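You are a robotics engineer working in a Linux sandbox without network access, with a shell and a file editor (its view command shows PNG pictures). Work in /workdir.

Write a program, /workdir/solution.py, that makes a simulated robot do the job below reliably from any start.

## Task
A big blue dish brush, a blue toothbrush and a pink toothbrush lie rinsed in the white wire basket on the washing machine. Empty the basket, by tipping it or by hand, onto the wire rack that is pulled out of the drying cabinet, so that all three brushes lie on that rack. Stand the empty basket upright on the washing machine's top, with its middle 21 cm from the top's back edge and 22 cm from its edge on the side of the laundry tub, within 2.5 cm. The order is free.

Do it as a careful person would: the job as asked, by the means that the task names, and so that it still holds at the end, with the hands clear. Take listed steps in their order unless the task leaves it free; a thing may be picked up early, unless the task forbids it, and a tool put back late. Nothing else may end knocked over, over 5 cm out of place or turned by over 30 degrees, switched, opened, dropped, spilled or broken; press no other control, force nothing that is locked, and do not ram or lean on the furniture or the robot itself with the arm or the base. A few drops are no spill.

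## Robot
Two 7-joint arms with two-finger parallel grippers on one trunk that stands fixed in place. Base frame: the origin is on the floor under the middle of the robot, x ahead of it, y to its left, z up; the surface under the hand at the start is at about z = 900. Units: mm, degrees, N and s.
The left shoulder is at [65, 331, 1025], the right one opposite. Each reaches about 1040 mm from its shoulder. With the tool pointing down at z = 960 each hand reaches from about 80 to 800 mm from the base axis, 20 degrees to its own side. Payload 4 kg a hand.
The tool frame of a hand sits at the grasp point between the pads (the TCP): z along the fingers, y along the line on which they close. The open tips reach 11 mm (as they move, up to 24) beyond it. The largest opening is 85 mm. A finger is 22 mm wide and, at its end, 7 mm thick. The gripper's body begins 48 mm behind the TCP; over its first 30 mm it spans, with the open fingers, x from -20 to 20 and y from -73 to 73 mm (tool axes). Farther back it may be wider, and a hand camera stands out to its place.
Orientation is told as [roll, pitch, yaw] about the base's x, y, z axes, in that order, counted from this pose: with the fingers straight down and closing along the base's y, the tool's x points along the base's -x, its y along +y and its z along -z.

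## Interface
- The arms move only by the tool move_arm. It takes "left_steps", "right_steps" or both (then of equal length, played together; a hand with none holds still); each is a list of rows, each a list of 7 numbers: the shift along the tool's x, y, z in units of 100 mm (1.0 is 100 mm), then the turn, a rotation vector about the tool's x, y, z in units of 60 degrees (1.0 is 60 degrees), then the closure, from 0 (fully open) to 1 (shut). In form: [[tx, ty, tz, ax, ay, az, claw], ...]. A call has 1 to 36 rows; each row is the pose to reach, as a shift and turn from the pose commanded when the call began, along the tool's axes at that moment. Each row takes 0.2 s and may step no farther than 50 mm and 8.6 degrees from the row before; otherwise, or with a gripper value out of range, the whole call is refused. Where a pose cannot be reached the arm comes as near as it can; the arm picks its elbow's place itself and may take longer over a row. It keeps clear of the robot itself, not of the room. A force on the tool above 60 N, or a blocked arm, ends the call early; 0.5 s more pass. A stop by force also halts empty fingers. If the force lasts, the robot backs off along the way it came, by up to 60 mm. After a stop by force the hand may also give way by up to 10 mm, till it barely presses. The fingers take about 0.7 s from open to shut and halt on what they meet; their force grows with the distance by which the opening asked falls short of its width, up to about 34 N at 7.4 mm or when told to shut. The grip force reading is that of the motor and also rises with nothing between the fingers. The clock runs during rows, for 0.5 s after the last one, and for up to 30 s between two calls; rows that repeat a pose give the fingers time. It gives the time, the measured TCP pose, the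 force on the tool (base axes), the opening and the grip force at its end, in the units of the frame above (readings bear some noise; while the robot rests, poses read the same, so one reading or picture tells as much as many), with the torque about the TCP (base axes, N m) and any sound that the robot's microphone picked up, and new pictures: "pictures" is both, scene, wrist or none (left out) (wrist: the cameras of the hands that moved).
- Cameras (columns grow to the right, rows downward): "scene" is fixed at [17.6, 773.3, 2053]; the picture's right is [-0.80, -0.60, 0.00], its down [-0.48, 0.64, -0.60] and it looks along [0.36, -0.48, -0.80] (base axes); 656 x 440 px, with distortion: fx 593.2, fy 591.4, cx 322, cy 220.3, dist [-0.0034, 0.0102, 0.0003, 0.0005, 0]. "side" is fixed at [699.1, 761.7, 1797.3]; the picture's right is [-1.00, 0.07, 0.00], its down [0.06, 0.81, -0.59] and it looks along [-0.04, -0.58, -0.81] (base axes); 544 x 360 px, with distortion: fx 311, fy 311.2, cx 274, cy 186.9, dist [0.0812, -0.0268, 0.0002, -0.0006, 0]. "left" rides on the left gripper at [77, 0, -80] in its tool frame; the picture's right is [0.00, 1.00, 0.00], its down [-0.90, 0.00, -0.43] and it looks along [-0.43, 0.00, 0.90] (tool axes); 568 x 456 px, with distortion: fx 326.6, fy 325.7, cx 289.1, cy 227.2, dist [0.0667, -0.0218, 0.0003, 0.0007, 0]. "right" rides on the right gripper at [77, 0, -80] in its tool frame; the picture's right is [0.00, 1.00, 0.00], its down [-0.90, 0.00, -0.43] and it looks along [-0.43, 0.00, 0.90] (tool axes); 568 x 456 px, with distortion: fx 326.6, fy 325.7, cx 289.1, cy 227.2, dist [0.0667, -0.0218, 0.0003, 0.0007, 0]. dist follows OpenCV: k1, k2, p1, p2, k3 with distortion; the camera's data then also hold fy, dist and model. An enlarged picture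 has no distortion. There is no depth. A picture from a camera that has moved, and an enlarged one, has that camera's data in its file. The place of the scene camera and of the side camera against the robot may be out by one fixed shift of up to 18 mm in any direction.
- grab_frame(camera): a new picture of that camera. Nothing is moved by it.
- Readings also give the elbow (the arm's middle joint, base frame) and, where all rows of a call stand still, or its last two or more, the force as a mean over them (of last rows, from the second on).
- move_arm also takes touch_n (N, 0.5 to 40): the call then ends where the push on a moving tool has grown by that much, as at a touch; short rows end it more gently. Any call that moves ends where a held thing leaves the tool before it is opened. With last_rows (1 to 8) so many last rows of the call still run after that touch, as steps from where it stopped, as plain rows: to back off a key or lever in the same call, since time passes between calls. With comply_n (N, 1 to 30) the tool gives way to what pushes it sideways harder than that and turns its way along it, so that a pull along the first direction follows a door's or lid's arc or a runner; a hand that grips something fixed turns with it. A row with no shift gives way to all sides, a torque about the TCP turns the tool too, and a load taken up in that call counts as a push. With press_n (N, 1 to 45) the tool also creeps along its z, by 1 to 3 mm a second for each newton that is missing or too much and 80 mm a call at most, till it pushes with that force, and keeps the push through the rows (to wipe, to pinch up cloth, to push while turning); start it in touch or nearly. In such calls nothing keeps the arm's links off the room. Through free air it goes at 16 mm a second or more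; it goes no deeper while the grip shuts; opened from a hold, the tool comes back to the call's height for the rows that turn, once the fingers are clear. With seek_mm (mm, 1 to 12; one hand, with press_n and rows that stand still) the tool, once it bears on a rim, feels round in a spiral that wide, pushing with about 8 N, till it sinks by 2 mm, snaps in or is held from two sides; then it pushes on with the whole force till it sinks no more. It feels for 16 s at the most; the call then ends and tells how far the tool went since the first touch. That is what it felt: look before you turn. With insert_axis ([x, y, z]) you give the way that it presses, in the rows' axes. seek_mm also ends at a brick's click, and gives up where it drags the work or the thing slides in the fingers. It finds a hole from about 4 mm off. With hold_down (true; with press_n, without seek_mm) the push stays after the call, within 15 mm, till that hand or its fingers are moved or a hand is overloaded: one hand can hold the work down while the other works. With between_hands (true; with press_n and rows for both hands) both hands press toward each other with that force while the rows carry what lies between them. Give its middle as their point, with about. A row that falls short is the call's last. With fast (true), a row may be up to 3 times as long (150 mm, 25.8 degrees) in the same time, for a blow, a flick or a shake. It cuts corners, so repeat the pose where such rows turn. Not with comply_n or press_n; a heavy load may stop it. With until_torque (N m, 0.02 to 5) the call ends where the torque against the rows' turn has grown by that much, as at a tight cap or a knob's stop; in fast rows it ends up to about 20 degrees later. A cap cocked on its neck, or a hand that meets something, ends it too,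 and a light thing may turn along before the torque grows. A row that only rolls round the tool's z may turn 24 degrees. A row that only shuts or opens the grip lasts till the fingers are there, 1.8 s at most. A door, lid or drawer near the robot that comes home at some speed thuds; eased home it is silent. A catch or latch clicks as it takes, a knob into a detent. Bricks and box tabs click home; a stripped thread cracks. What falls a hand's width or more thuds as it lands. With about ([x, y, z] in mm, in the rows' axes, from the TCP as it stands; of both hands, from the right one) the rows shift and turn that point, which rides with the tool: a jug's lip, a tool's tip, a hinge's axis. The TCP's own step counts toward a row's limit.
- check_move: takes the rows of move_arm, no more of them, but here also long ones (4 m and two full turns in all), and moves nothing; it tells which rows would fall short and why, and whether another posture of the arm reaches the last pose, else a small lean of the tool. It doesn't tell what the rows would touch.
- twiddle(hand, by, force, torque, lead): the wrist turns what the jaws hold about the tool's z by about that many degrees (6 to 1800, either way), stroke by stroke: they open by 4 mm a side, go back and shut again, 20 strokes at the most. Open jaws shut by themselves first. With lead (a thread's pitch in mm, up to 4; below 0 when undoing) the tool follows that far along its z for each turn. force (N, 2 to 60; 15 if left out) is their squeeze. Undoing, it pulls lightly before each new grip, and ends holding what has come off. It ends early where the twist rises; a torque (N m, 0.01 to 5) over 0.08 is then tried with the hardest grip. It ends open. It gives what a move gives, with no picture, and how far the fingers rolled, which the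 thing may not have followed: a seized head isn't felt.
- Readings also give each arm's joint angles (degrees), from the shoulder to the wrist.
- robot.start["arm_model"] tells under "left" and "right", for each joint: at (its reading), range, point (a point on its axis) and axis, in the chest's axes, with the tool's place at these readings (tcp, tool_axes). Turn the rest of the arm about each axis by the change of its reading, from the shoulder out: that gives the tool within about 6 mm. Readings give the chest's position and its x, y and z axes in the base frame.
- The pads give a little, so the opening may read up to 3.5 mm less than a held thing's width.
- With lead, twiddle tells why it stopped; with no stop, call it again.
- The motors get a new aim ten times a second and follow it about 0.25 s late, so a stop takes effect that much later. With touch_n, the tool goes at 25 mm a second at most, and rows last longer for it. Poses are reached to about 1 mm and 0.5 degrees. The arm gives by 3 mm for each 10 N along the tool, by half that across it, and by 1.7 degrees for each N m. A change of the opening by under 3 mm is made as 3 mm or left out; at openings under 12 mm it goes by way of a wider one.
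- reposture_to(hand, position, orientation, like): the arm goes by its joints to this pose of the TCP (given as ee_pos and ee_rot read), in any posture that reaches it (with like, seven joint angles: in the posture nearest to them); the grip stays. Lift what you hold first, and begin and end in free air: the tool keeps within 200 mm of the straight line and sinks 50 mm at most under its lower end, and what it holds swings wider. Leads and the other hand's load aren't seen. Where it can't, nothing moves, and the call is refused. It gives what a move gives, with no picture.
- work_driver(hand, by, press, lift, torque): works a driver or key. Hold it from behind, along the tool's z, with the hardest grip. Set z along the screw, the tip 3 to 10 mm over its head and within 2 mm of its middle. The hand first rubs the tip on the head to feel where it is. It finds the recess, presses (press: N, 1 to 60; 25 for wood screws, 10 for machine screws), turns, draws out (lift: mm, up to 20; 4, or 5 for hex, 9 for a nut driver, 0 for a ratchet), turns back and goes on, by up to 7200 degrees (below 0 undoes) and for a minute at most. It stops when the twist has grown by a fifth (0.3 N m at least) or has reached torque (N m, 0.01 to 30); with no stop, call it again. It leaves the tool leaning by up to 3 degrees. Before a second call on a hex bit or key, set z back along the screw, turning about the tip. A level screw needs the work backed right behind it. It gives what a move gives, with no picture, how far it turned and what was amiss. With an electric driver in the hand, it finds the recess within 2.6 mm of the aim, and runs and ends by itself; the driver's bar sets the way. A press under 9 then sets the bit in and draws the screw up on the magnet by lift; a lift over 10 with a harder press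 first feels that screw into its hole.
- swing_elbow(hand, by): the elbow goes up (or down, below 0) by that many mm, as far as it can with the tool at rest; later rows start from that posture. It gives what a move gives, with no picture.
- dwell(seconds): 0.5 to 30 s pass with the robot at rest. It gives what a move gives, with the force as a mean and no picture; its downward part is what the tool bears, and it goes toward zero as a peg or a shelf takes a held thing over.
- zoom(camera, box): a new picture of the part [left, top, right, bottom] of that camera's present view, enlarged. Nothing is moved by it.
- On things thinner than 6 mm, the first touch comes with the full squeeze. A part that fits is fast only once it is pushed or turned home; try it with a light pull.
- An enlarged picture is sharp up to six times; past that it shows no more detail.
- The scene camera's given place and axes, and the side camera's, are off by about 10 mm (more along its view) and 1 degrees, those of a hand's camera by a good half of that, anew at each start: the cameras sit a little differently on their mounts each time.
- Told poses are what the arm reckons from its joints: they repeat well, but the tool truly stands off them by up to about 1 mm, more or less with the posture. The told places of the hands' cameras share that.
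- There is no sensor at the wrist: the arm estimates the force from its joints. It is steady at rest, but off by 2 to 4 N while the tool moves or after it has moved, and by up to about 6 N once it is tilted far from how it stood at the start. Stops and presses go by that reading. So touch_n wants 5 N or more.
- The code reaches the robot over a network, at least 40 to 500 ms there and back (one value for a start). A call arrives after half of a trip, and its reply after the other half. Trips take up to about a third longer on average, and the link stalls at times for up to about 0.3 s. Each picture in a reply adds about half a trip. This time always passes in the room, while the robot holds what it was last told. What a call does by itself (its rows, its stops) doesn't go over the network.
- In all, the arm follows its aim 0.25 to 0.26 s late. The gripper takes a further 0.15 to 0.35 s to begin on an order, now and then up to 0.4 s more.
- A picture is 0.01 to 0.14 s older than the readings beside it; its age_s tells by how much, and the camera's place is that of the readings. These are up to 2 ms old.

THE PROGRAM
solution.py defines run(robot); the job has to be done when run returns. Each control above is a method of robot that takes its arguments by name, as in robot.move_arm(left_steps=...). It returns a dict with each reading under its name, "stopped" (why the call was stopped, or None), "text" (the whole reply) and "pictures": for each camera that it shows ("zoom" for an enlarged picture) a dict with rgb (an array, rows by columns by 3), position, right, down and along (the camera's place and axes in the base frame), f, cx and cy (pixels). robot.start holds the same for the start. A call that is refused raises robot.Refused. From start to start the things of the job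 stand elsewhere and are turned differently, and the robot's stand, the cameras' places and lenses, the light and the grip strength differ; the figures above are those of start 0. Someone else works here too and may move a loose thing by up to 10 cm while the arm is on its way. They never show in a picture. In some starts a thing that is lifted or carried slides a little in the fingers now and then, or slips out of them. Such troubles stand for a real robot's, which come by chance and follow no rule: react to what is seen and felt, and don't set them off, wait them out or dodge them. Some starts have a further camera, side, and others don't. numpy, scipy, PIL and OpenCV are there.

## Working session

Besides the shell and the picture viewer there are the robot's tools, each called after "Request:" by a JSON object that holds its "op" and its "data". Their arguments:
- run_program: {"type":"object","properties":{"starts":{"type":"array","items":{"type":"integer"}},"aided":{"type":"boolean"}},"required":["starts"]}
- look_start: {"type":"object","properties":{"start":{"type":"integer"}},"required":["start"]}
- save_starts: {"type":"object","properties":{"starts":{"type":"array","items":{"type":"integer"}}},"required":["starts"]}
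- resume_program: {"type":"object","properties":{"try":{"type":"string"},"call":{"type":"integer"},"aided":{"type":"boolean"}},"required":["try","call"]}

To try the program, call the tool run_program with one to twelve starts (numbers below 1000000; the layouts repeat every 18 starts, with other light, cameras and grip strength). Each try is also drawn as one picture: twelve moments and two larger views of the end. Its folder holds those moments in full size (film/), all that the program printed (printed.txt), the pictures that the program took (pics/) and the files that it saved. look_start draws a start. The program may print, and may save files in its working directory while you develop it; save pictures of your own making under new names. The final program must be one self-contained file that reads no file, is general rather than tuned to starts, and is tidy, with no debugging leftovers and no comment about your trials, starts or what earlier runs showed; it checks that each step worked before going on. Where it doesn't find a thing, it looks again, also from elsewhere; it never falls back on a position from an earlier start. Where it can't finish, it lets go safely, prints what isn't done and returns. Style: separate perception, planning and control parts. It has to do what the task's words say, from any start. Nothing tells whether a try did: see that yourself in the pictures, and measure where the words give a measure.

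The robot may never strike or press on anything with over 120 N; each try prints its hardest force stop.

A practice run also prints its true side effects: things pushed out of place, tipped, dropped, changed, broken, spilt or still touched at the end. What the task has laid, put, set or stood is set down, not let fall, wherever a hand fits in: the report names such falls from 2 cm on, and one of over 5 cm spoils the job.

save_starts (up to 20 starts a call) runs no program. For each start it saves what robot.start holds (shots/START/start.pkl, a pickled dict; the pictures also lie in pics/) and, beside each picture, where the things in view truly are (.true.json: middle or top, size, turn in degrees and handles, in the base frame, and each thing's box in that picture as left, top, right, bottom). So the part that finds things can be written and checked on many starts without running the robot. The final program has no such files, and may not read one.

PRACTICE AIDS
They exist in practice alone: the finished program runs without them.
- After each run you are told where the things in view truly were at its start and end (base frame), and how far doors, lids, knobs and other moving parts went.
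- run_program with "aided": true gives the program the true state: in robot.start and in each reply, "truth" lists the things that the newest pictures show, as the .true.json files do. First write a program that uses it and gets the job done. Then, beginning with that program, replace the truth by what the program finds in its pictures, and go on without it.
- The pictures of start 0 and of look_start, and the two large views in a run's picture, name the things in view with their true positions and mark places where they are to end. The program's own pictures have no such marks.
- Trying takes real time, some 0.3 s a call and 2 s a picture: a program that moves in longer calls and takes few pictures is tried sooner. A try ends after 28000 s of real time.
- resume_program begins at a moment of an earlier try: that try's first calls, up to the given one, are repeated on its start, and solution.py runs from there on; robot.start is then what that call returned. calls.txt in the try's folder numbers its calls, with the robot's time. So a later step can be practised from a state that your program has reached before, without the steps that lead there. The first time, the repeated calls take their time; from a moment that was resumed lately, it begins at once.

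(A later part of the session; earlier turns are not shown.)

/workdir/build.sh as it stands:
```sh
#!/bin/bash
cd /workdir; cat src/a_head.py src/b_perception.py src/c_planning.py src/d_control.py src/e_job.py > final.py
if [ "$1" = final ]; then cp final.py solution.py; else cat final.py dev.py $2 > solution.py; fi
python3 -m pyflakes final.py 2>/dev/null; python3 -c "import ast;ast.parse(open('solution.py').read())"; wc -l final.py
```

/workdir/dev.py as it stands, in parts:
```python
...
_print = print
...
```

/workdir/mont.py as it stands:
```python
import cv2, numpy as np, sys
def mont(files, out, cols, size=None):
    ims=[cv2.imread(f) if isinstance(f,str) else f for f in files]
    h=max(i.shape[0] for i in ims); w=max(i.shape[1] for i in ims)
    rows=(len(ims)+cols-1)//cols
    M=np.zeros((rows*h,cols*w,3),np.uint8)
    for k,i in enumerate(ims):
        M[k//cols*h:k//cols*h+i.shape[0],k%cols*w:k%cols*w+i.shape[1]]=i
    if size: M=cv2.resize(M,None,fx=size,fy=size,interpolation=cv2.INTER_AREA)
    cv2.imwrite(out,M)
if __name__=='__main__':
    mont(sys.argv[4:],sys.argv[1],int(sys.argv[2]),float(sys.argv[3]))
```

```bash
cd /workdir; sed -n 1,110p runs/007_start18/dev.txt | cut -c1-210
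```

```text
1 repo 0  t 3.0 [357.2, 289.3, 1194.6] [0.0, 0.0, 0.0] w 85.3 F [0.3, -0.2, -0.5] q [-101.0, -22.0, -71.0, 79.0, -22.0, 107.0, -155.0] 
2 repo 0  t 11.6 [430.1, 299.6, 1200.5] [0.1, 50.0, -179.8] w 85.3 F [0.1, 1.4, 1.0] q [-10.0, -26.0, -11.0, 116.0, -5.0, 39.0, 1.0] 
3 picture 0
    find_outline W [815.0, 297.3, 850.0] 0.7 s0.83 v0.94 [-0.0, 1.7, 3.9, 0.1, 0.0, -0.0] (2.5s)
4 move 16  t 18.2 [374.3, -65.8, 1129.2] [0.2, 39.8, 105.7] w 85.3 F [0.3, 0.7, -1.4] q [29.0, 4.0, -10.0, 100.0, -31.0, 46.0, 52.0] 
5 picture 1
6 move 13  t 21.9 [376.8, -205.6, 1080.1] [12.9, 7.5, -178.5] w 85.3 F [0.1, 1.4, -1.3] q [66.0, 33.0, 13.0, 57.0, -8.0, 76.0, -55.0] 
7 picture 2
8 move 20  t 27.0 [377.3, -205.9, 1080.3] [-9.7, 3.4, 50.4] w 85.3 F [-0.3, 0.0, -1.0] q [54.0, 38.0, -12.0, 48.0, 8.0, 84.0, 66.0] 
9 picture 3
    find_outline R [470.4, -287.0, 903.2] 0.4 s0.92 v0.61 [-6.1, -1.9, 5.9, 0.4, 0.3, 0.2] (3.3s)
10 move 21  t 35.7 [542.0, 220.2, 1126.2] [-1.3, 40.5, 166.1] w 85.3 F [-0.2, 0.7, -0.1] q [18.0, -1.0, 4.0, 107.0, 2.0, 34.0, -1.0] 
11 move 6  t 37.7 [684.3, 380.7, 1179.5] [0.0, 44.9, -179.8] w 85.3 F [2.2, 1.5, 0.6] q [3.0, 13.0, 14.0, 84.0, -14.0, 40.0, 16.0] 
12 picture 4
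    find_outline B [726.5, 359.2, 853.6] 0.4 s0.88 v0.73 [-6.1, -1.9, 5.9, 0.4, 0.3, 0.2] (4.1s)
13 move 4  t 43.6 [666.3, 358.6, 1150.3] [0.0, 24.9, -179.8] w 85.3 F [1.2, 1.1, 0.8] q [7.0, 23.0, 18.0, 64.0, -11.0, 69.0, 10.0] 
14 picture 5
    find_outline B [726.9, 359.9, 854.3] 0.4 s0.88 v0.88 [-6.1, -1.9, 5.9, 0.4, 0.3, 0.2] (1.2s)
    find_brushes dish [728.2, 392.7, 856.0] 0.9 | pink [665.1, 327.9, 856.0] 0.7 | blue [735.1, 353.6, 856.0] 1.5 (1.0s)
    grip dish brush [733.2, 392.2, 881.0] z[-0.0, 0.1, -0.99] face 1 clear 6.3 merit 8.5 (0.9s)
15 move 5  t 49.4 [733.2, 391.9, 1109.9] [-7.2, 16.5, -179.1] w 35.6 F [0.9, 0.2, 0.3] q [4.0, 42.0, 20.0, 37.0, -9.0, 85.0, 6.0] 
16 move 3 T t 52.5 [733.2, 392.8, 1050.4] [-7.0, 10.7, -179.5] w 35.6 F [0.8, 0.2, 0.1] q [4.0, 47.0, 20.0, 37.0, -9.0, 86.0, 7.0] 
17 picture 6
    sideways_error 0.25 (0.0s)
18 move 3 T t 58.2 [733.0, 391.6, 931.0] [-6.0, 1.4, -179.1] w 35.6 F [0.2, 1.1, 1.1] q [2.0, 57.0, 18.0, 36.0, -9.0, 86.0, 7.0] 
19 picture 7
    sideways_error 0.25 (0.0s)
20 move 1  t 59.4 [733.3, 392.5, 907.6] [-6.1, 0.2, -179.1] w 35.6 F [0.0, 1.1, 0.3] q [2.0, 59.0, 18.0, 37.0, -9.0, 85.0, 7.0] 
21 move 1 T t 60.8 [733.2, 392.7, 887.6] [-5.7, -0.4, -179.1] w 35.6 F [0.1, 1.2, 1.2] q [2.0, 60.0, 17.0, 38.0, -9.0, 83.0, 7.0] 
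22 move 13 T t 63.6 [732.9, 392.3, 881.8] [-6.0, -0.2, -179.1] w 36.0 F [-0.2, 1.6, 2.3] q [2.0, 60.0, 18.0, 39.0, -9.0, 82.0, 7.0] stopped in row 10 (left hand): the force on the tool changed
23 move 1  t 65.0 [733.1, 392.2, 882.3] [-6.0, -0.2, -179.1] w 19.2 F [0.4, 1.2, 2.8] q [2.0, 60.0, 18.0, 39.0, -9.0, 82.0, 7.0] 
    laying_pose [294.5, -226.2, 928.3] z[0.1, 0.0, -0.99] (0.1s)
24 move 21  t 70.0 [391.3, 26.3, 1107.5] [-6.2, -0.3, 116.2] w 18.8 F [1.1, 1.2, -1.0] q [46.0, 17.0, 0.0, 75.0, 6.0, 86.0, 17.0] 
25 move 8  t 73.0 [295.4, -226.0, 1011.3] [-6.4, 0.1, 90.6] w 18.8 F [0.3, -0.2, -1.1] q [67.0, 42.0, -8.0, 53.0, 11.0, 84.0, 16.0] 
26 move 2 T t 76.7 [293.4, -226.2, 952.9] [-5.9, 0.0, 90.6] w 18.8 F [0.0, -1.0, -0.4] q [66.0, 43.0, -8.0, 60.0, 12.0, 75.0, 14.0] 
27 move 1 T t 78.0 [294.7, -226.5, 936.3] [-5.9, 0.0, 90.1] w 18.8 F [-0.8, 0.3, 0.0] q [66.0, 44.0, -8.0, 62.0, 12.0, 73.0, 15.0] 
28 move 14 T t 81.2 [294.9, -226.0, 926.9] [-5.9, 0.0, 90.1] w 18.8 F [0.2, 0.2, 1.3] q [66.0, 44.0, -8.0, 63.0, 12.0, 71.0, 14.0] stopped in row 13 (left hand): the force on the tool changed
29 move 1  t 82.7 [295.0, -226.0, 926.8] [-5.9, 0.0, 90.1] w 32.8 F [0.3, 0.2, 0.9] q [66.0, 44.0, -8.0, 63.0, 12.0, 71.0, 14.0] 
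30 move 8  t 85.1 [358.3, -116.4, 1159.9] [-0.1, 25.1, 90.5] w 85.3 F [0.0, 0.2, -0.3] q [35.0, 17.0, -16.0, 71.0, -11.0, 73.0, 41.0] 
31 picture 8
    find_brushes dish [297.4, -221.6, 903.2] -90.3 (0.8s)
32 move 20  t 91.0 [666.8, 359.4, 1149.3] [0.3, 24.7, -179.8] w 85.3 F [0.2, -0.3, 0.2] q [3.0, 23.0, 11.0, 64.0, -8.0, 69.0, 8.0] 
33 picture 9
    find_outline B [726.9, 360.0, 854.5] 0.4 s0.91 v0.88 [-6.1, -1.9, 5.9, 0.4, 0.3, 0.2] (1.3s)
    find_brushes pink [665.1, 327.0, 856.0] 1.8 | blue [735.5, 353.2, 856.0] 1.7 (1.0s)
    grip pink toothbrush [655.0, 328.8, 881.4] z[0.0, -0.1, -0.99] face 2 clear 8.2 merit 6.9 (1.0s)
34 move 5  t 97.7 [655.7, 329.1, 1110.3] [5.6, 3.5, -178.0] w 27.2 F [-0.7, -0.6, -0.3] q [0.0, 40.0, 10.0, 37.0, -12.0, 100.0, 3.0] 
35 move 2 T t 100.7 [655.3, 328.4, 1050.3] [6.3, 0.0, -178.3] w 27.2 F [-0.2, 0.2, 0.3] q [0.0, 42.0, 9.0, 45.0, -12.0, 94.0, 4.0] 
36 picture 10
    sideways_error 1.25 (0.0s)
37 move 3 T t 106.4 [654.5, 328.5, 931.6] [6.2, -0.4, -178.3] w 27.2 F [1.0, -0.1, -0.1] q [1.0, 44.0, 8.0, 62.0, -12.0, 75.0, 7.0] 
38 picture 11
    sideways_error 2.0 (0.0s)
39 move 1  t 108.3 [655.1, 330.6, 905.8] [5.9, 0.2, -177.9] w 27.2 F [-1.2, -0.4, -0.2] q [1.0, 45.0, 8.0, 65.0, -12.0, 71.0, 7.0] 
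40 move 1 T t 109.6 [655.0, 330.5, 889.0] [5.9, 0.2, -177.9] w 27.2 F [-0.3, 0.3, 0.2] q [1.0, 46.0, 8.0, 66.0, -13.0, 68.0, 8.0] 
41 move 13 T t 112.5 [654.5, 331.0, 881.9] [5.8, -0.1, -178.3] w 27.2 F [-0.6, -0.1, 1.2] q [0.0, 47.0, 8.0, 67.0, -12.0, 68.0, 8.0] stopped in row 11 (left hand): the force on the tool changed
42 move 1  t 113.9 [654.5, 330.9, 881.8] [5.9, -0.1, -178.3] w 0.0 F [-0.2, -0.2, 0.2] q [0.0, 47.0, 8.0, 67.0, -12.0, 68.0, 8.0] 
43 move 1  t 115.1 [654.5, 331.7, 881.9] [5.9, -0.1, -178.3] w 26.7 F [-0.2, -0.1, 0.2] q [0.0, 47.0, 8.0, 67.0, -12.0, 68.0, 8.0] 
PRINT Trying again: the fingers shut to 0 mm at the pink toothbrush.
44 move 6  t 117.0 [654.8, 331.9, 1110.1] [5.9, 2.8, -178.5] w 26.7 F [0.0, 1.5, 0.1] q [-1.0, 40.0, 8.0, 36.0, -12.0, 101.0, 3.0] 
45 move 5  t 119.4 [666.9, 359.3, 1149.1] [0.3, 24.8, -179.6] w 85.3 F [-0.1, 0.1, -0.9] q [2.0, 23.0, 9.0, 64.0, -7.0, 69.0, 7.0] 
46 picture 12
    find_outline B [727.0, 360.2, 854.3] 0.4 s0.91 v0.88 [-6.1, -1.9, 5.9, 0.4, 0.3, 0.2] (1.2s)
    find_brushes pink [755.5, 277.8, 856.0] 14.3 | blue [735.5, 353.6, 856.0] 1.3 (1.1s)
    grip pink toothbrush [789.6, 296.4, 886.0] z[0.17, -0.32, -0.93] face 16 clear -7.7 merit -12.1 (0.8s)
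    grip blue toothbrush [743.8, 353.8, 880.2] z[0.09, 0.0, -1.0] face 1 clear 26.1 merit 9.2 (0.8s)
47 move 4  t 126.1 [744.3, 354.4, 1110.4] [-0.1, 18.0, -178.5] w 26.7 F [0.4, -0.7, -0.5] q [1.0, 42.0, 10.0, 36.0, -8.0, 85.0, 3.0] 
48 move 2 T t 129.2 [743.8, 353.6, 1050.8] [-0.3, 12.8, -178.7] w 26.7 F [0.2, 0.8, 1.3] q [1.0, 46.0, 10.0, 38.0, -7.0, 84.0, 4.0] 
49 picture 13
    sideways_error -0.25 (0.0s)
50 move 3 T t 134.9 [743.9, 354.1, 929.9] [0.2, 5.0, -179.1] w 26.7 F [0.1, 0.9, 1.7] q [0.0, 55.0, 9.0, 41.0, -8.0, 80.0, 4.0] 
51 picture 14
    sideways_error 0.25 (0.0s)
52 move 1  t 136.2 [743.7, 353.9, 905.2] [-0.3, 5.1, -178.7] w 26.7 F [0.5, 0.0, -0.6] q [1.0, 55.0, 9.0, 44.0, -7.0, 76.0, 4.0] 
53 move 1 T t 137.5 [744.1, 354.4, 888.0] [0.2, 4.9, -178.6] w 26.7 F [0.7, -0.4, -1.3] q [1.0, 56.0, 8.0, 46.0, -8.0, 74.0, 4.0] 
54 move 14 T t 140.6 [743.2, 354.3, 881.2] [0.1, 4.8, -178.6] w 26.7 F [0.9, 0.3, 0.3] q [1.0, 56.0, 8.0, 46.0, -8.0, 73.0, 4.0] stopped in row 12 (left hand): the force on the tool changed
55 move 1  t 142.0 [743.3, 354.6, 881.7] [0.1, 4.9, -178.6] w 14.8 F [1.2, 0.8, -0.3] q [1.0, 56.0, 8.0, 46.0, -8.0, 73.0, 4.0] 
    laying_pose [390.2, -245.9, 927.5] z[0.0, -0.09, -1.0] (0.1s)
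56 move 21  t 146.9 [385.3, -2.8, 1107.4] [-0.1, 4.7, 109.6] w 14.8 F [0.1, 0.4, 1.5] q [34.0, 19.0, -14.0, 74.0, 3.0, 84.0, 22.0] 
57 move 7  t 149.1 [390.4, -247.1, 1012.2] [-0.3, 5.7, 90.6] w 14.8 F [-0.5, 0.9, 0.6] q [54.0, 51.0, -16.0, 34.0, 11.0, 90.0, 26.0] 
58 move 2 T t 152.2 [391.0, -243.8, 951.1] [-0.2, 5.0, 90.2] w 14.8 F [1.2, 0.2, 1.0] q [53.0, 52.0, -16.0, 45.0, 11.0, 80.0, 25.0] 
59 move 1 T t 153.4 [390.1, -246.7, 935.7] [0.3, 5.0, 90.2] w 14.8 F [0.5, 0.7, 1.0] q [53.0, 53.0, -17.0, 45.0, 11.0, 79.0, 25.0] 
60 move 14 T t 156.8 [390.3, -246.5, 926.0] [0.3, 4.9, 90.7] w 14.8 F [1.1, 0.5, 2.0] q [53.0, 53.0, -16.0, 47.0, 11.0, 77.0, 25.0] stopped in row 13 (left hand): the force on the tool changed
61 move 1  t 158.2 [390.3, -246.4, 925.9] [0.3, 4.9, 90.7] w 28.4 F [1.4, 0.6, 1.0] q [53.0, 53.0, -16.0, 47.0, 11.0, 77.0, 25.0] 
62 move 8  t 160.5 [357.3, -117.8, 1159.4] [-0.3, 25.2, 90.2] w 85.3 F [0.4, -0.6, 0.1] q [30.0, 18.0, -26.0, 71.0, -7.0, 72.0, 38.0] 
63 picture 15
    find_brushes dish [298.1, -221.6, 903.2] -90.0 | blue [391.0, -239.3, 903.2] 92.0 (0.9s)
64 move 20  t 166.4 [668.2, 359.8, 1152.3] [0.0, 25.0, -179.9] w 85.3 F [-0.5, -1.0, 0.5] q [-3.0, 23.0, 1.0, 63.0, -2.0, 69.0, 4.0] 
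65 picture 16
    find_outline B [727.3, 360.4, 854.0] 0.4 s0.92 v0.89 [-6.1, -1.9, 5.9, 0.4, 0.3, 0.2] (1.4s)
    find_brushes pink [756.6, 278.4, 856.0] 14.8 (1.0s)
    grip pink toothbrush [790.6, 297.3, 886.0] z[0.18, -0.32, -0.93] face 17 clear -7.0 merit -11.4 (0.5s)
66 move 6  t 172.4 [790.6, 298.3, 1111.3] [25.8, 18.8, -162.2] w 27.2 F [1.1, -0.8, 0.7] q [-8.0, 45.0, -4.0, 35.0, -19.0, 77.0, -7.0] 
67 move 3 T t 175.4 [790.8, 296.6, 1049.5] [24.4, 14.2, -163.0] w 27.2 F [1.4, -0.5, -1.0] q [-8.0, 49.0, -4.0, 37.0, -18.0, 76.0, -7.0] 
68 picture 17
    sideways_error -0.25 (0.0s)
69 move 3 T t 179.9 [791.2, 296.2, 973.5] [22.4, 8.3, -163.5] w 27.2 F [0.7, -1.5, -1.9] q [-7.0, 56.0, -4.0, 35.0, -18.0, 77.0, -7.0] stopped in row 3 (left hand): the force on the tool changed 
70 move 21 T t 184.8 [790.6, 297.9, 942.5] [21.9, 6.6, -163.1] w 27.2 F [0.7, 0.3, -0.5] q [-7.0, 58.0, -4.0, 36.0, -18.0, 76.0, -8.0] 
71 move 4 T t 186.2 [789.7, 297.4, 935.6] [21.7, 6.0, -163.6] w 27.2 F [0.3, 0.3, -0.6] q [-7.0, 59.0, -4.0, 36.0, -18.0, 76.0, -7.0] 
72 picture 18
    sideways_error 0.0 (0.0s)
73 move 1  t 187.4 [791.3, 296.8, 912.4] [20.7, 4.7, -163.2] w 27.2 F [0.1, 0.3, 1.8] q [-6.0, 61.0, -3.0, 35.0, -17.0, 76.0, -8.0] 
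74 move 1 T t 188.7 [790.4, 297.1, 892.2] [21.1, 4.4, -163.7] w 27.2 F [0.7, -0.3, -0.5] q [-7.0, 62.0, -4.0, 37.0, -18.0, 74.0, -6.0] 
75 move 12 T t 191.6 [790.2, 298.0, 886.3] [21.1, 4.4, -163.2] w 27.2 F [-0.3, -0.1, 0.5] q [-7.0, 62.0, -4.0, 38.0, -18.0, 73.0, -7.0] stopped in row 11 (left hand): the force on the tool changed
76 move 1  t 193.0 [790.0, 298.2, 887.2] [21.3, 4.9, -163.1] w 0.0 F [-0.1, -0.3, 0.4] q [-7.0, 61.0, -4.0, 39.0, -18.0, 72.0, -6.0] 
77 move 1  t 194.3 [790.0, 298.0, 886.5] [21.3, 4.8, -163.1] w 26.7 F [-0.6, -1.3, 0.7] q [-7.0, 61.0, -4.0, 39.0, -18.0, 72.0, -6.0] 
PRINT Trying again: the fingers shut to 0 mm at the pink toothbrush.
78 move 6  t 196.2 [791.2, 297.6, 1109.2] [26.5, 19.0, -162.2] w 26.7 F [0.8, 0.8, -2.2] q [-8.0, 45.0, -5.0, 36.0, -19.0, 76.0, -7.0] 
79 move 5  t 199.4 [667.8, 358.7, 1149.7] [0.1, 24.7, -179.4] w 85.3 F [0.6, -0.6, 0.7] q [-4.0, 23.0, 0.0, 63.0, -1.0, 69.0, 3.0] 
80 picture 19
```

```bash
cd /workdir; cat > vw.py <<'E'
import pickle,sys,cv2
from mont import mont
run=sys.argv[1]; idx=[int(i) for i in sys.argv[2].split(',')]; V=pickle.load(open(f'runs/{run}/views.pkl','rb'))
ims=[]
for i in idx:
    im=cv2.cvtColor(V[i]['pic']['rgb'],cv2.COLOR_RGB2BGR); cv2.putText(im,str(i),(8,24),0,.8,(0,0,255),2); ims.append(im)
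mont(ims,'v/a.png',int(sys.argv[3]) if len(sys.argv)>3 else 3,float(sys.argv[4]) if len(sys.argv)>4 else None)
E
python3 vw.py 007_start18 9,10,11,12,15,19; grep -n -E "PRINT|find_|grip " runs/007_start18/dev.txt | tail -32 | cut -c1-150; tail -32 runs/007_start18/dev.txt | cut -c1-200
```

```text
154:    grip pink toothbrush [790.8, 283.8, 886.0] z[0.16, -0.33, -0.93] face 15 clear -11.4 merit -15.8 (0.8s)
161:PRINT Trying again: the hand met something on its way down to the pink toothbrush.
165:    find_outline B [728.7, 352.4, 853.9] -0.6 s0.92 v0.89 [-6.1, -1.9, 5.9, 0.4, 0.3, 0.2] (1.2s)
166:    find_brushes pink [757.1, 266.4, 856.0] 12.7 (0.8s)
167:    grip pink toothbrush [791.7, 284.1, 886.0] z[0.16, -0.33, -0.93] face 15 clear -10.9 merit -15.3 (0.7s)
174:PRINT Trying again: the hand met something on its way down to the pink toothbrush.
178:    find_outline B [729.0, 351.7, 854.0] -0.7 s0.91 v0.88 [-6.1, -1.9, 5.9, 0.4, 0.3, 0.2] (0.9s)
179:    find_brushes pink [756.6, 265.8, 856.0] 12.5 (0.7s)
180:    grip pink toothbrush [791.3, 283.3, 886.0] z[0.16, -0.33, -0.93] face 14 clear -10.8 merit -15.2 (0.5s)
187:PRINT Trying again: the hand met something on its way down to the pink toothbrush.
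191:    find_outline B [729.8, 350.0, 854.6] -0.9 s0.94 v0.89 [-6.1, -1.9, 5.9, 0.4, 0.3, 0.2] (1.0s)
192:    find_brushes pink [757.8, 264.4, 856.0] 12.0 (0.8s)
193:    grip pink toothbrush [782.8, 279.5, 886.0] z[0.16, -0.33, -0.93] face 14 clear -12.7 merit -16.3 (0.6s)
201:PRINT Trying again: the hand met something on its way down to the pink toothbrush.
205:    find_outline B [729.4, 349.3, 853.9] -1.1 s0.93 v0.88 [-6.1, -1.9, 5.9, 0.4, 0.3, 0.2] (1.1s)
206:    find_brushes pink [756.7, 263.7, 856.0] 12.5 (0.8s)
207:    grip pink toothbrush [791.4, 281.2, 886.0] z[0.16, -0.33, -0.93] face 14 clear -10.2 merit -14.6 (0.6s)
214:PRINT Trying again: the hand met something on its way down to the pink toothbrush.
218:    find_outline B [729.8, 348.6, 853.9] -1.1 s0.93 v0.89 [-6.1, -1.9, 5.9, 0.4, 0.3, 0.2] (0.9s)
219:    find_brushes pink [758.1, 263.0, 856.0] 12.4 (0.7s)
220:    grip pink toothbrush [765.9, 274.2, 885.2] z[0.08, -0.35, -0.93] face 12 clear -14.8 merit -16.1 (0.6s)
227:PRINT Trying again: the hand met something on its way down to the pink toothbrush.
231:    find_outline B [729.9, 348.5, 854.1] -1.0 s0.92 v0.89 [-6.1, -1.9, 5.9, 0.4, 0.3, 0.2] (0.8s)
232:    find_brushes pink [757.9, 262.8, 856.0] 11.7 (0.7s)
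233:    grip pink toothbrush [783.0, 277.8, 886.0] z[0.16, -0.33, -0.93] face 14 clear -12.7 merit -16.3 (0.5s)
240:PRINT Trying again: the hand met something on its way down to the pink toothbrush.
246:    find_outline W [826.1, 298.8, 850.0] 0.3 s0.86 v0.76 [-6.1, -1.9, 5.9, 0.4, 0.3, 0.2] (0.7s)
249:    find_outline B [730.2, 347.7, 854.0] -1.2 s0.92 v0.89 [-6.1, -1.9, 5.9, 0.4, 0.3, 0.2] (1.2s)
253:    find_outline B [730.7, 346.7, 855.2] -1.3 s0.86 v0.44 [-6.1, -1.9, 5.9, 0.4, 0.3, 0.2] (1.2s)
262:    find_outline B [890.8, 376.1, 853.8] 1.0 s0.96 v0.79 [-6.1, -1.9, 5.9, 0.4, 0.3, 0.2] (1.3s)
265:    find_brushes dish [298.3, -221.5, 903.2] -90.0 | blue [391.3, -240.0, 903.2] 92.3 (0.6s)
266:PRINT Not done: the pink toothbrush is not on the rack.
157 move 2 T t 382.6 [783.1, 278.0, 1048.6] [24.3, 13.4, -165.8] w 27.2 F [1.4, 0.6, -0.9] q [-7.0, 49.0, -8.0, 37.0, -16.0, 77.0, -7.0] 
158 picture 38
    sideways_error 0.5 (0.0s)
159 move 3 T t 385.3 [783.4, 278.9, 1015.3] [23.3, 10.1, -166.2] w 27.2 F [0.5, 0.3, 0.0] q [-7.0, 53.0, -7.0, 35.0, -16.0, 79.0, -7.0] stopped in row 2 (left hand): the force on the tool changed 
160 move 21 T t 387.2 [783.0, 277.4, 1015.6] [23.3, 11.0, -166.1] w 27.2 F [0.2, -0.6, -0.4] q [-7.0, 52.0, -7.0, 37.0, -16.0, 77.0, -7.0] stopped in row 6 (left hand): the force on the tool changed 
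PRINT Trying again: the hand met something on its way down to the pink toothbrush.
161 move 3  t 388.6 [784.2, 276.6, 1109.5] [25.3, 18.0, -165.6] w 27.2 F [0.2, -0.3, -0.1] q [-7.0, 46.0, -8.0, 34.0, -16.0, 79.0, -7.0] 
162 move 6  t 390.5 [682.6, 380.6, 1179.6] [0.1, 45.3, -179.6] w 85.3 F [1.8, 2.0, -0.7] q [-11.0, 13.0, -5.0, 84.0, -6.0, 38.0, 9.0] 
163 picture 39
164 move 8  t 393.2 [454.3, 299.8, 1200.8] [0.0, 47.9, -179.7] w 85.3 F [0.8, 1.2, 0.7] q [-9.0, -21.0, -11.0, 112.0, -2.0, 40.0, -3.0] 
165 picture 40
    find_outline W [826.1, 298.8, 850.0] 0.3 s0.86 v0.76 [-6.1, -1.9, 5.9, 0.4, 0.3, 0.2] (0.7s)
166 move 7  t 396.2 [671.3, 347.8, 1150.0] [0.3, 25.0, -179.6] w 85.3 F [0.9, 0.7, 1.3] q [-7.0, 24.0, -9.0, 63.0, 4.0, 69.0, -1.0] 
167 picture 41
    find_outline B [730.2, 347.7, 854.0] -1.2 s0.92 v0.89 [-6.1, -1.9, 5.9, 0.4, 0.3, 0.2] (1.2s)
168 move 4  t 400.5 [724.2, 447.3, 1110.1] [-0.3, 37.8, 178.8] w 42.0 F [0.5, 1.1, 0.0] q [-21.0, 26.0, -12.0, 74.0, -4.0, 44.0, 16.0] 
169 move 2  t 402.3 [724.4, 448.2, 1052.8] [0.2, 38.2, 178.7] w 42.0 F [0.8, 1.1, 0.7] q [-23.0, 28.0, -13.0, 82.0, -6.0, 34.0, 18.0] 
170 picture 42
    find_outline B [730.7, 346.7, 855.2] -1.3 s0.86 v0.44 [-6.1, -1.9, 5.9, 0.4, 0.3, 0.2] (1.2s)
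171 move 2 T t 406.8 [723.2, 447.9, 992.1] [0.2, 38.1, 178.8] w 42.0 F [0.7, -0.2, -0.6] q [-24.0, 31.0, -14.0, 88.0, -6.0, 24.0, 20.0] 
172 move 1  t 408.8 [724.2, 448.2, 991.7] [-0.3, 38.1, 178.4] w 4.1 F [0.0, 0.5, -0.1] q [-23.0, 31.0, -13.0, 88.0, -6.0, 24.0, 20.0] 
173 move 13  t 412.0 [881.0, 477.1, 1005.2] [-0.2, 38.1, -179.7] w 4.3 F [1.4, 0.4, -3.7] q [-15.0, 53.0, -7.0, 43.0, -3.0, 47.0, 14.0] 
174 move 1 T t 412.9 [881.4, 477.1, 1000.5] [0.2, 37.9, -179.4] w 4.3 F [1.3, 0.2, -3.8] q [-16.0, 53.0, -7.0, 43.0, -3.0, 47.0, 14.0] 
175 move 14 T t 415.3 [880.1, 478.1, 996.6] [0.8, 37.9, -179.0] w 4.1 F [0.9, 0.2, -0.7] q [-16.0, 53.0, -7.0, 44.0, -4.0, 46.0, 14.0] stopped in row 9 (left hand): the force on the tool changed 
176 move 1  t 416.8 [880.5, 477.1, 996.9] [0.2, 37.9, -179.4] w 42.0 F [0.2, 0.4, 0.4] q [-16.0, 53.0, -7.0, 44.0, -3.0, 46.0, 14.0] 
177 move 7  t 418.8 [761.6, 378.6, 1149.9] [-0.3, 25.6, -179.9] w 85.3 F [0.6, 0.8, 1.1] q [-6.0, 39.0, -3.0, 37.0, 1.0, 79.0, 4.0] 
178 picture 43
    find_outline B [890.8, 376.1, 853.8] 1.0 s0.96 v0.79 [-6.1, -1.9, 5.9, 0.4, 0.3, 0.2] (1.3s)
179 move 21  t 426.3 [358.0, -117.5, 1162.6] [0.1, 25.3, 90.3] w 85.3 F [0.4, -1.1, -0.3] q [26.0, 19.0, -31.0, 70.0, -5.0, 73.0, 36.0] 
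180 picture 44
    find_brushes dish [298.3, -221.5, 903.2] -90.0 | blue [391.3, -240.0, 903.2] 92.3 (0.6s)
PRINT Not done: the pink toothbrush is not on the rack.
```

View /workdir/v/a.png

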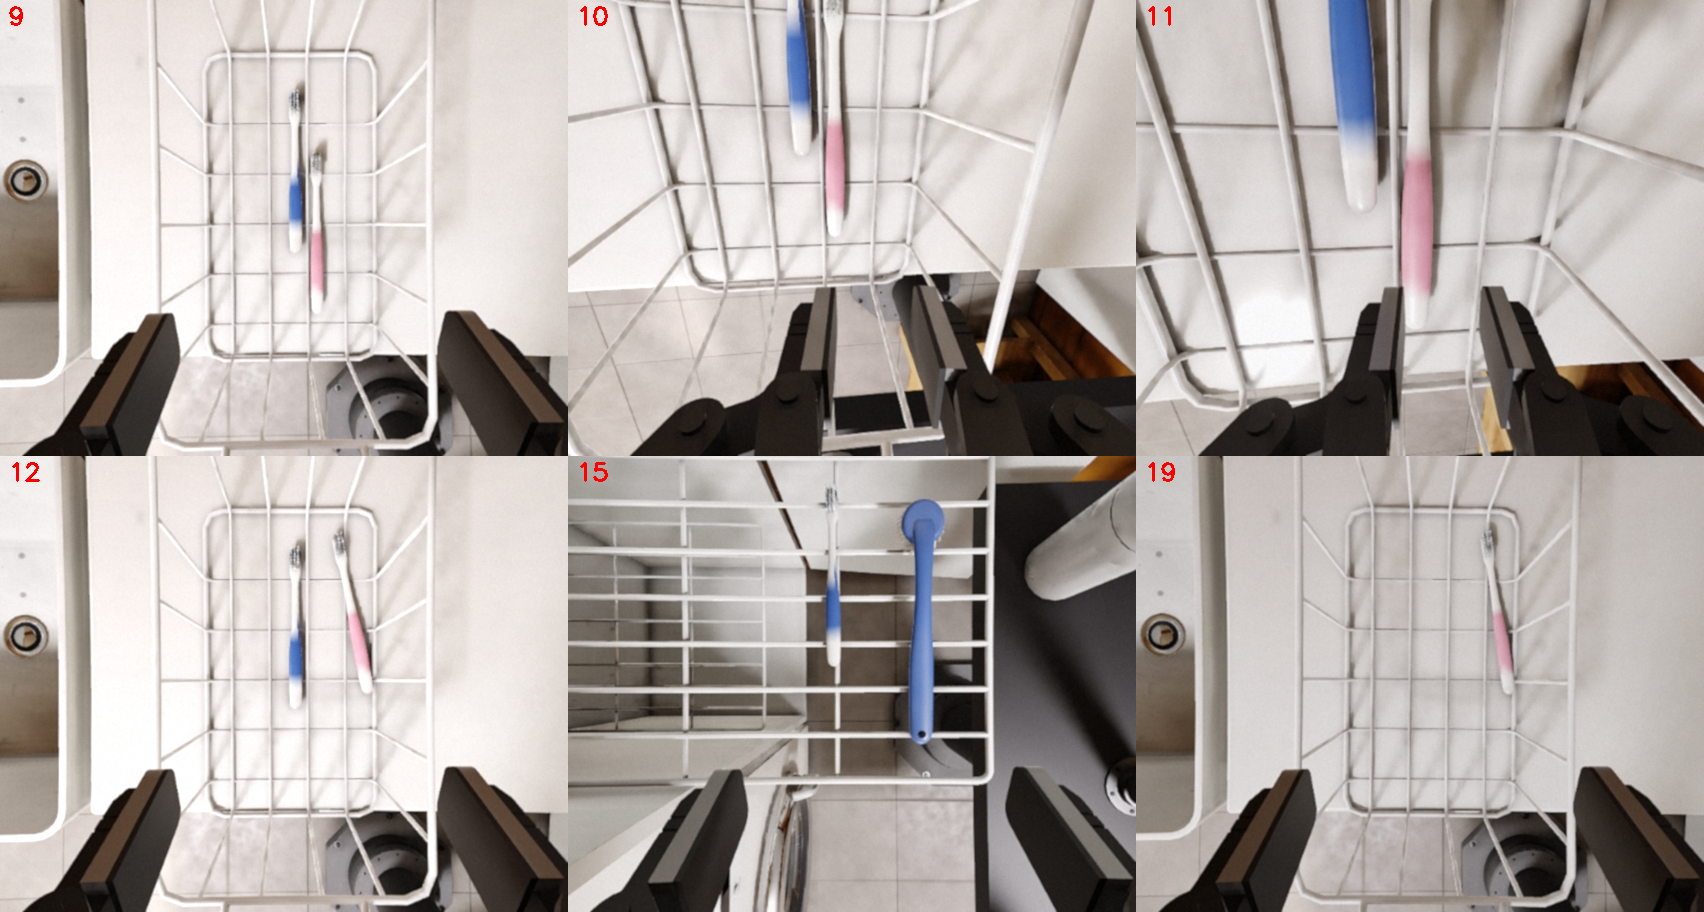

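```bash
cd /workdir; sed -n 36,46p runs/007_start18/calls.txt | cut -c1-200; cat > x1.py <<'E'

def run(robot):
    def show(tag):
        r = robot.grab_frame(camera="left"); t = r["truth"]; t = t["things"] if isinstance(t, dict) else t
        _print(tag, [(a["centre"], a["yaw"], a["tilt"]) for a in t if a["name"] == "toothbrush"])
    show("before")
    r = robot.move_arm(left_steps=[[0,0,0,0,0,0,1]]); _print(r["left_width"], r["text"][-300:])
    show("after")
    robot.dwell(seconds=1); show("later")
E
./build.sh dev x1.py
```

```text
36 100.9 s grab_frame
37 106.4 s move_arm
38 106.5 s grab_frame
39 108.3 s move_arm
40 109.6 s move_arm
41 112.5 s move_arm
42 113.9 s move_arm
43 115.1 s move_arm
44 117.0 s move_arm
45 119.4 s move_arm
46 119.6 s grab_frame
1174 final.py
```

Request:
{"op": "resume_program", "data": {"try": "007_start18", "call": 41, "aided": true}}

```text
start 18: the program ran to its end; ended at 116 s after 5 calls; force stops 0; side effects: none; picture: runs/008_start18/film.png
truly, at the start (base frame, mm): dish brush middle [727.0, 396.0, 876.0], turned 0.0 degrees; top of the middle drying rack top [470.0, -285.0, 900.0], turned -90.0 degrees; toothbrush middle [697.0, 331.0, 864.0], turned 0.0 degrees; toothbrush middle [767.0, 356.0, 864.0], turned 0.0 degrees; freezer basket middle [727.0, 361.0, 935.0], turned -90.0 degrees; washing machine top top [825.0, 300.0, 850.0], turned -90.0 degrees; middle drying rack middle [470.0, -285.0, 896.0], slid to 360.0 (shut 0.0, open 360.0); washing machine start button middle [544.0, 45.0, 760.0], slid to -0.0 (shut 0.0, open 2.0); washing machine power button middle [544.0, 150.0, 760.0], slid to -0.0 (shut 0.0, open 2.0)
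truly, at the end (base frame, mm): dish brush middle [298.0, -219.0, 920.0], turned -90.0 degrees; top of the middle drying rack top [470.0, -285.0, 900.0], turned -90.0 degrees; toothbrush middle [784.0, 289.0, 864.0], turned 11.0 degrees; toothbrush middle [767.0, 356.0, 864.0], turned 0.0 degrees; freezer basket middle [727.0, 361.0, 935.0], turned -90.0 degrees; washing machine top top [825.0, 300.0, 850.0], turned -90.0 degrees; washing machine program dial middle [536.0, 305.0, 776.0], turned to 0.0 degrees (shut 0.0, open 315.0); washing machine soap drawer middle [627.0, 486.0, 770.0], slid to 0.0 (shut 0.0, open 200.0)
truly, parts that move: middle drying rack slides from 0 (shut) to 360 (open) mm: 360 at the start, 360 to 360 on the way, 360 at the end; washing machine start button slides from 0 (shut) to 2 (open) mm: -0 at the start, -0 to -0 on the way, -0 at the end; washing machine power button slides from 0 (shut) to 2 (open) mm: -0 at the start, -0 to -0 on the way, -0 at the end; washing machine program dial turns from 0 (shut) to 315 (open) degrees: 0 at the start, 0 to 0 on the way, 0 at the end; drying cabinet door turns from 0 (shut) to 86 (open) degrees: 86 at the start, 86 to 86 on the way, 86 at the end; washing machine soap drawer slides from 0 (shut) to 200 (open) mm: 0 at the start, 0 to 0 on the way, 0 at the end
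before [([784.0, 289.0, 864.0], 11.0, 0), ([767.0, 356.0, 864.0], 0.0, 0)]
0.0 dth: 85.3
right_gripper_force: 0.0
right_joint angles: [8.5, -27.9, -2.4, 49.5, 8.1, 104.0, 174.7]
right_elbow: [-133.7, -365.0, 1395.8]
left joints allow a turn about the tool's z of: [200.0, -210.0]
chest position: [-0.1, 0.1, 1024.7]
chest axes: [[1.0, 0.0, 0.0], [0.0, 1.0, 0.0], [0.0, 0.0, 1.0]]
after [([784.0, 289.0, 864.0], 11.0, 0), ([767.0, 356.0, 864.0], 0.0, 0)]
later [([784.0, 289.0, 864.0], 11.0, 0), ([767.0, 356.0, 864.0], 0.0, 0)]
```

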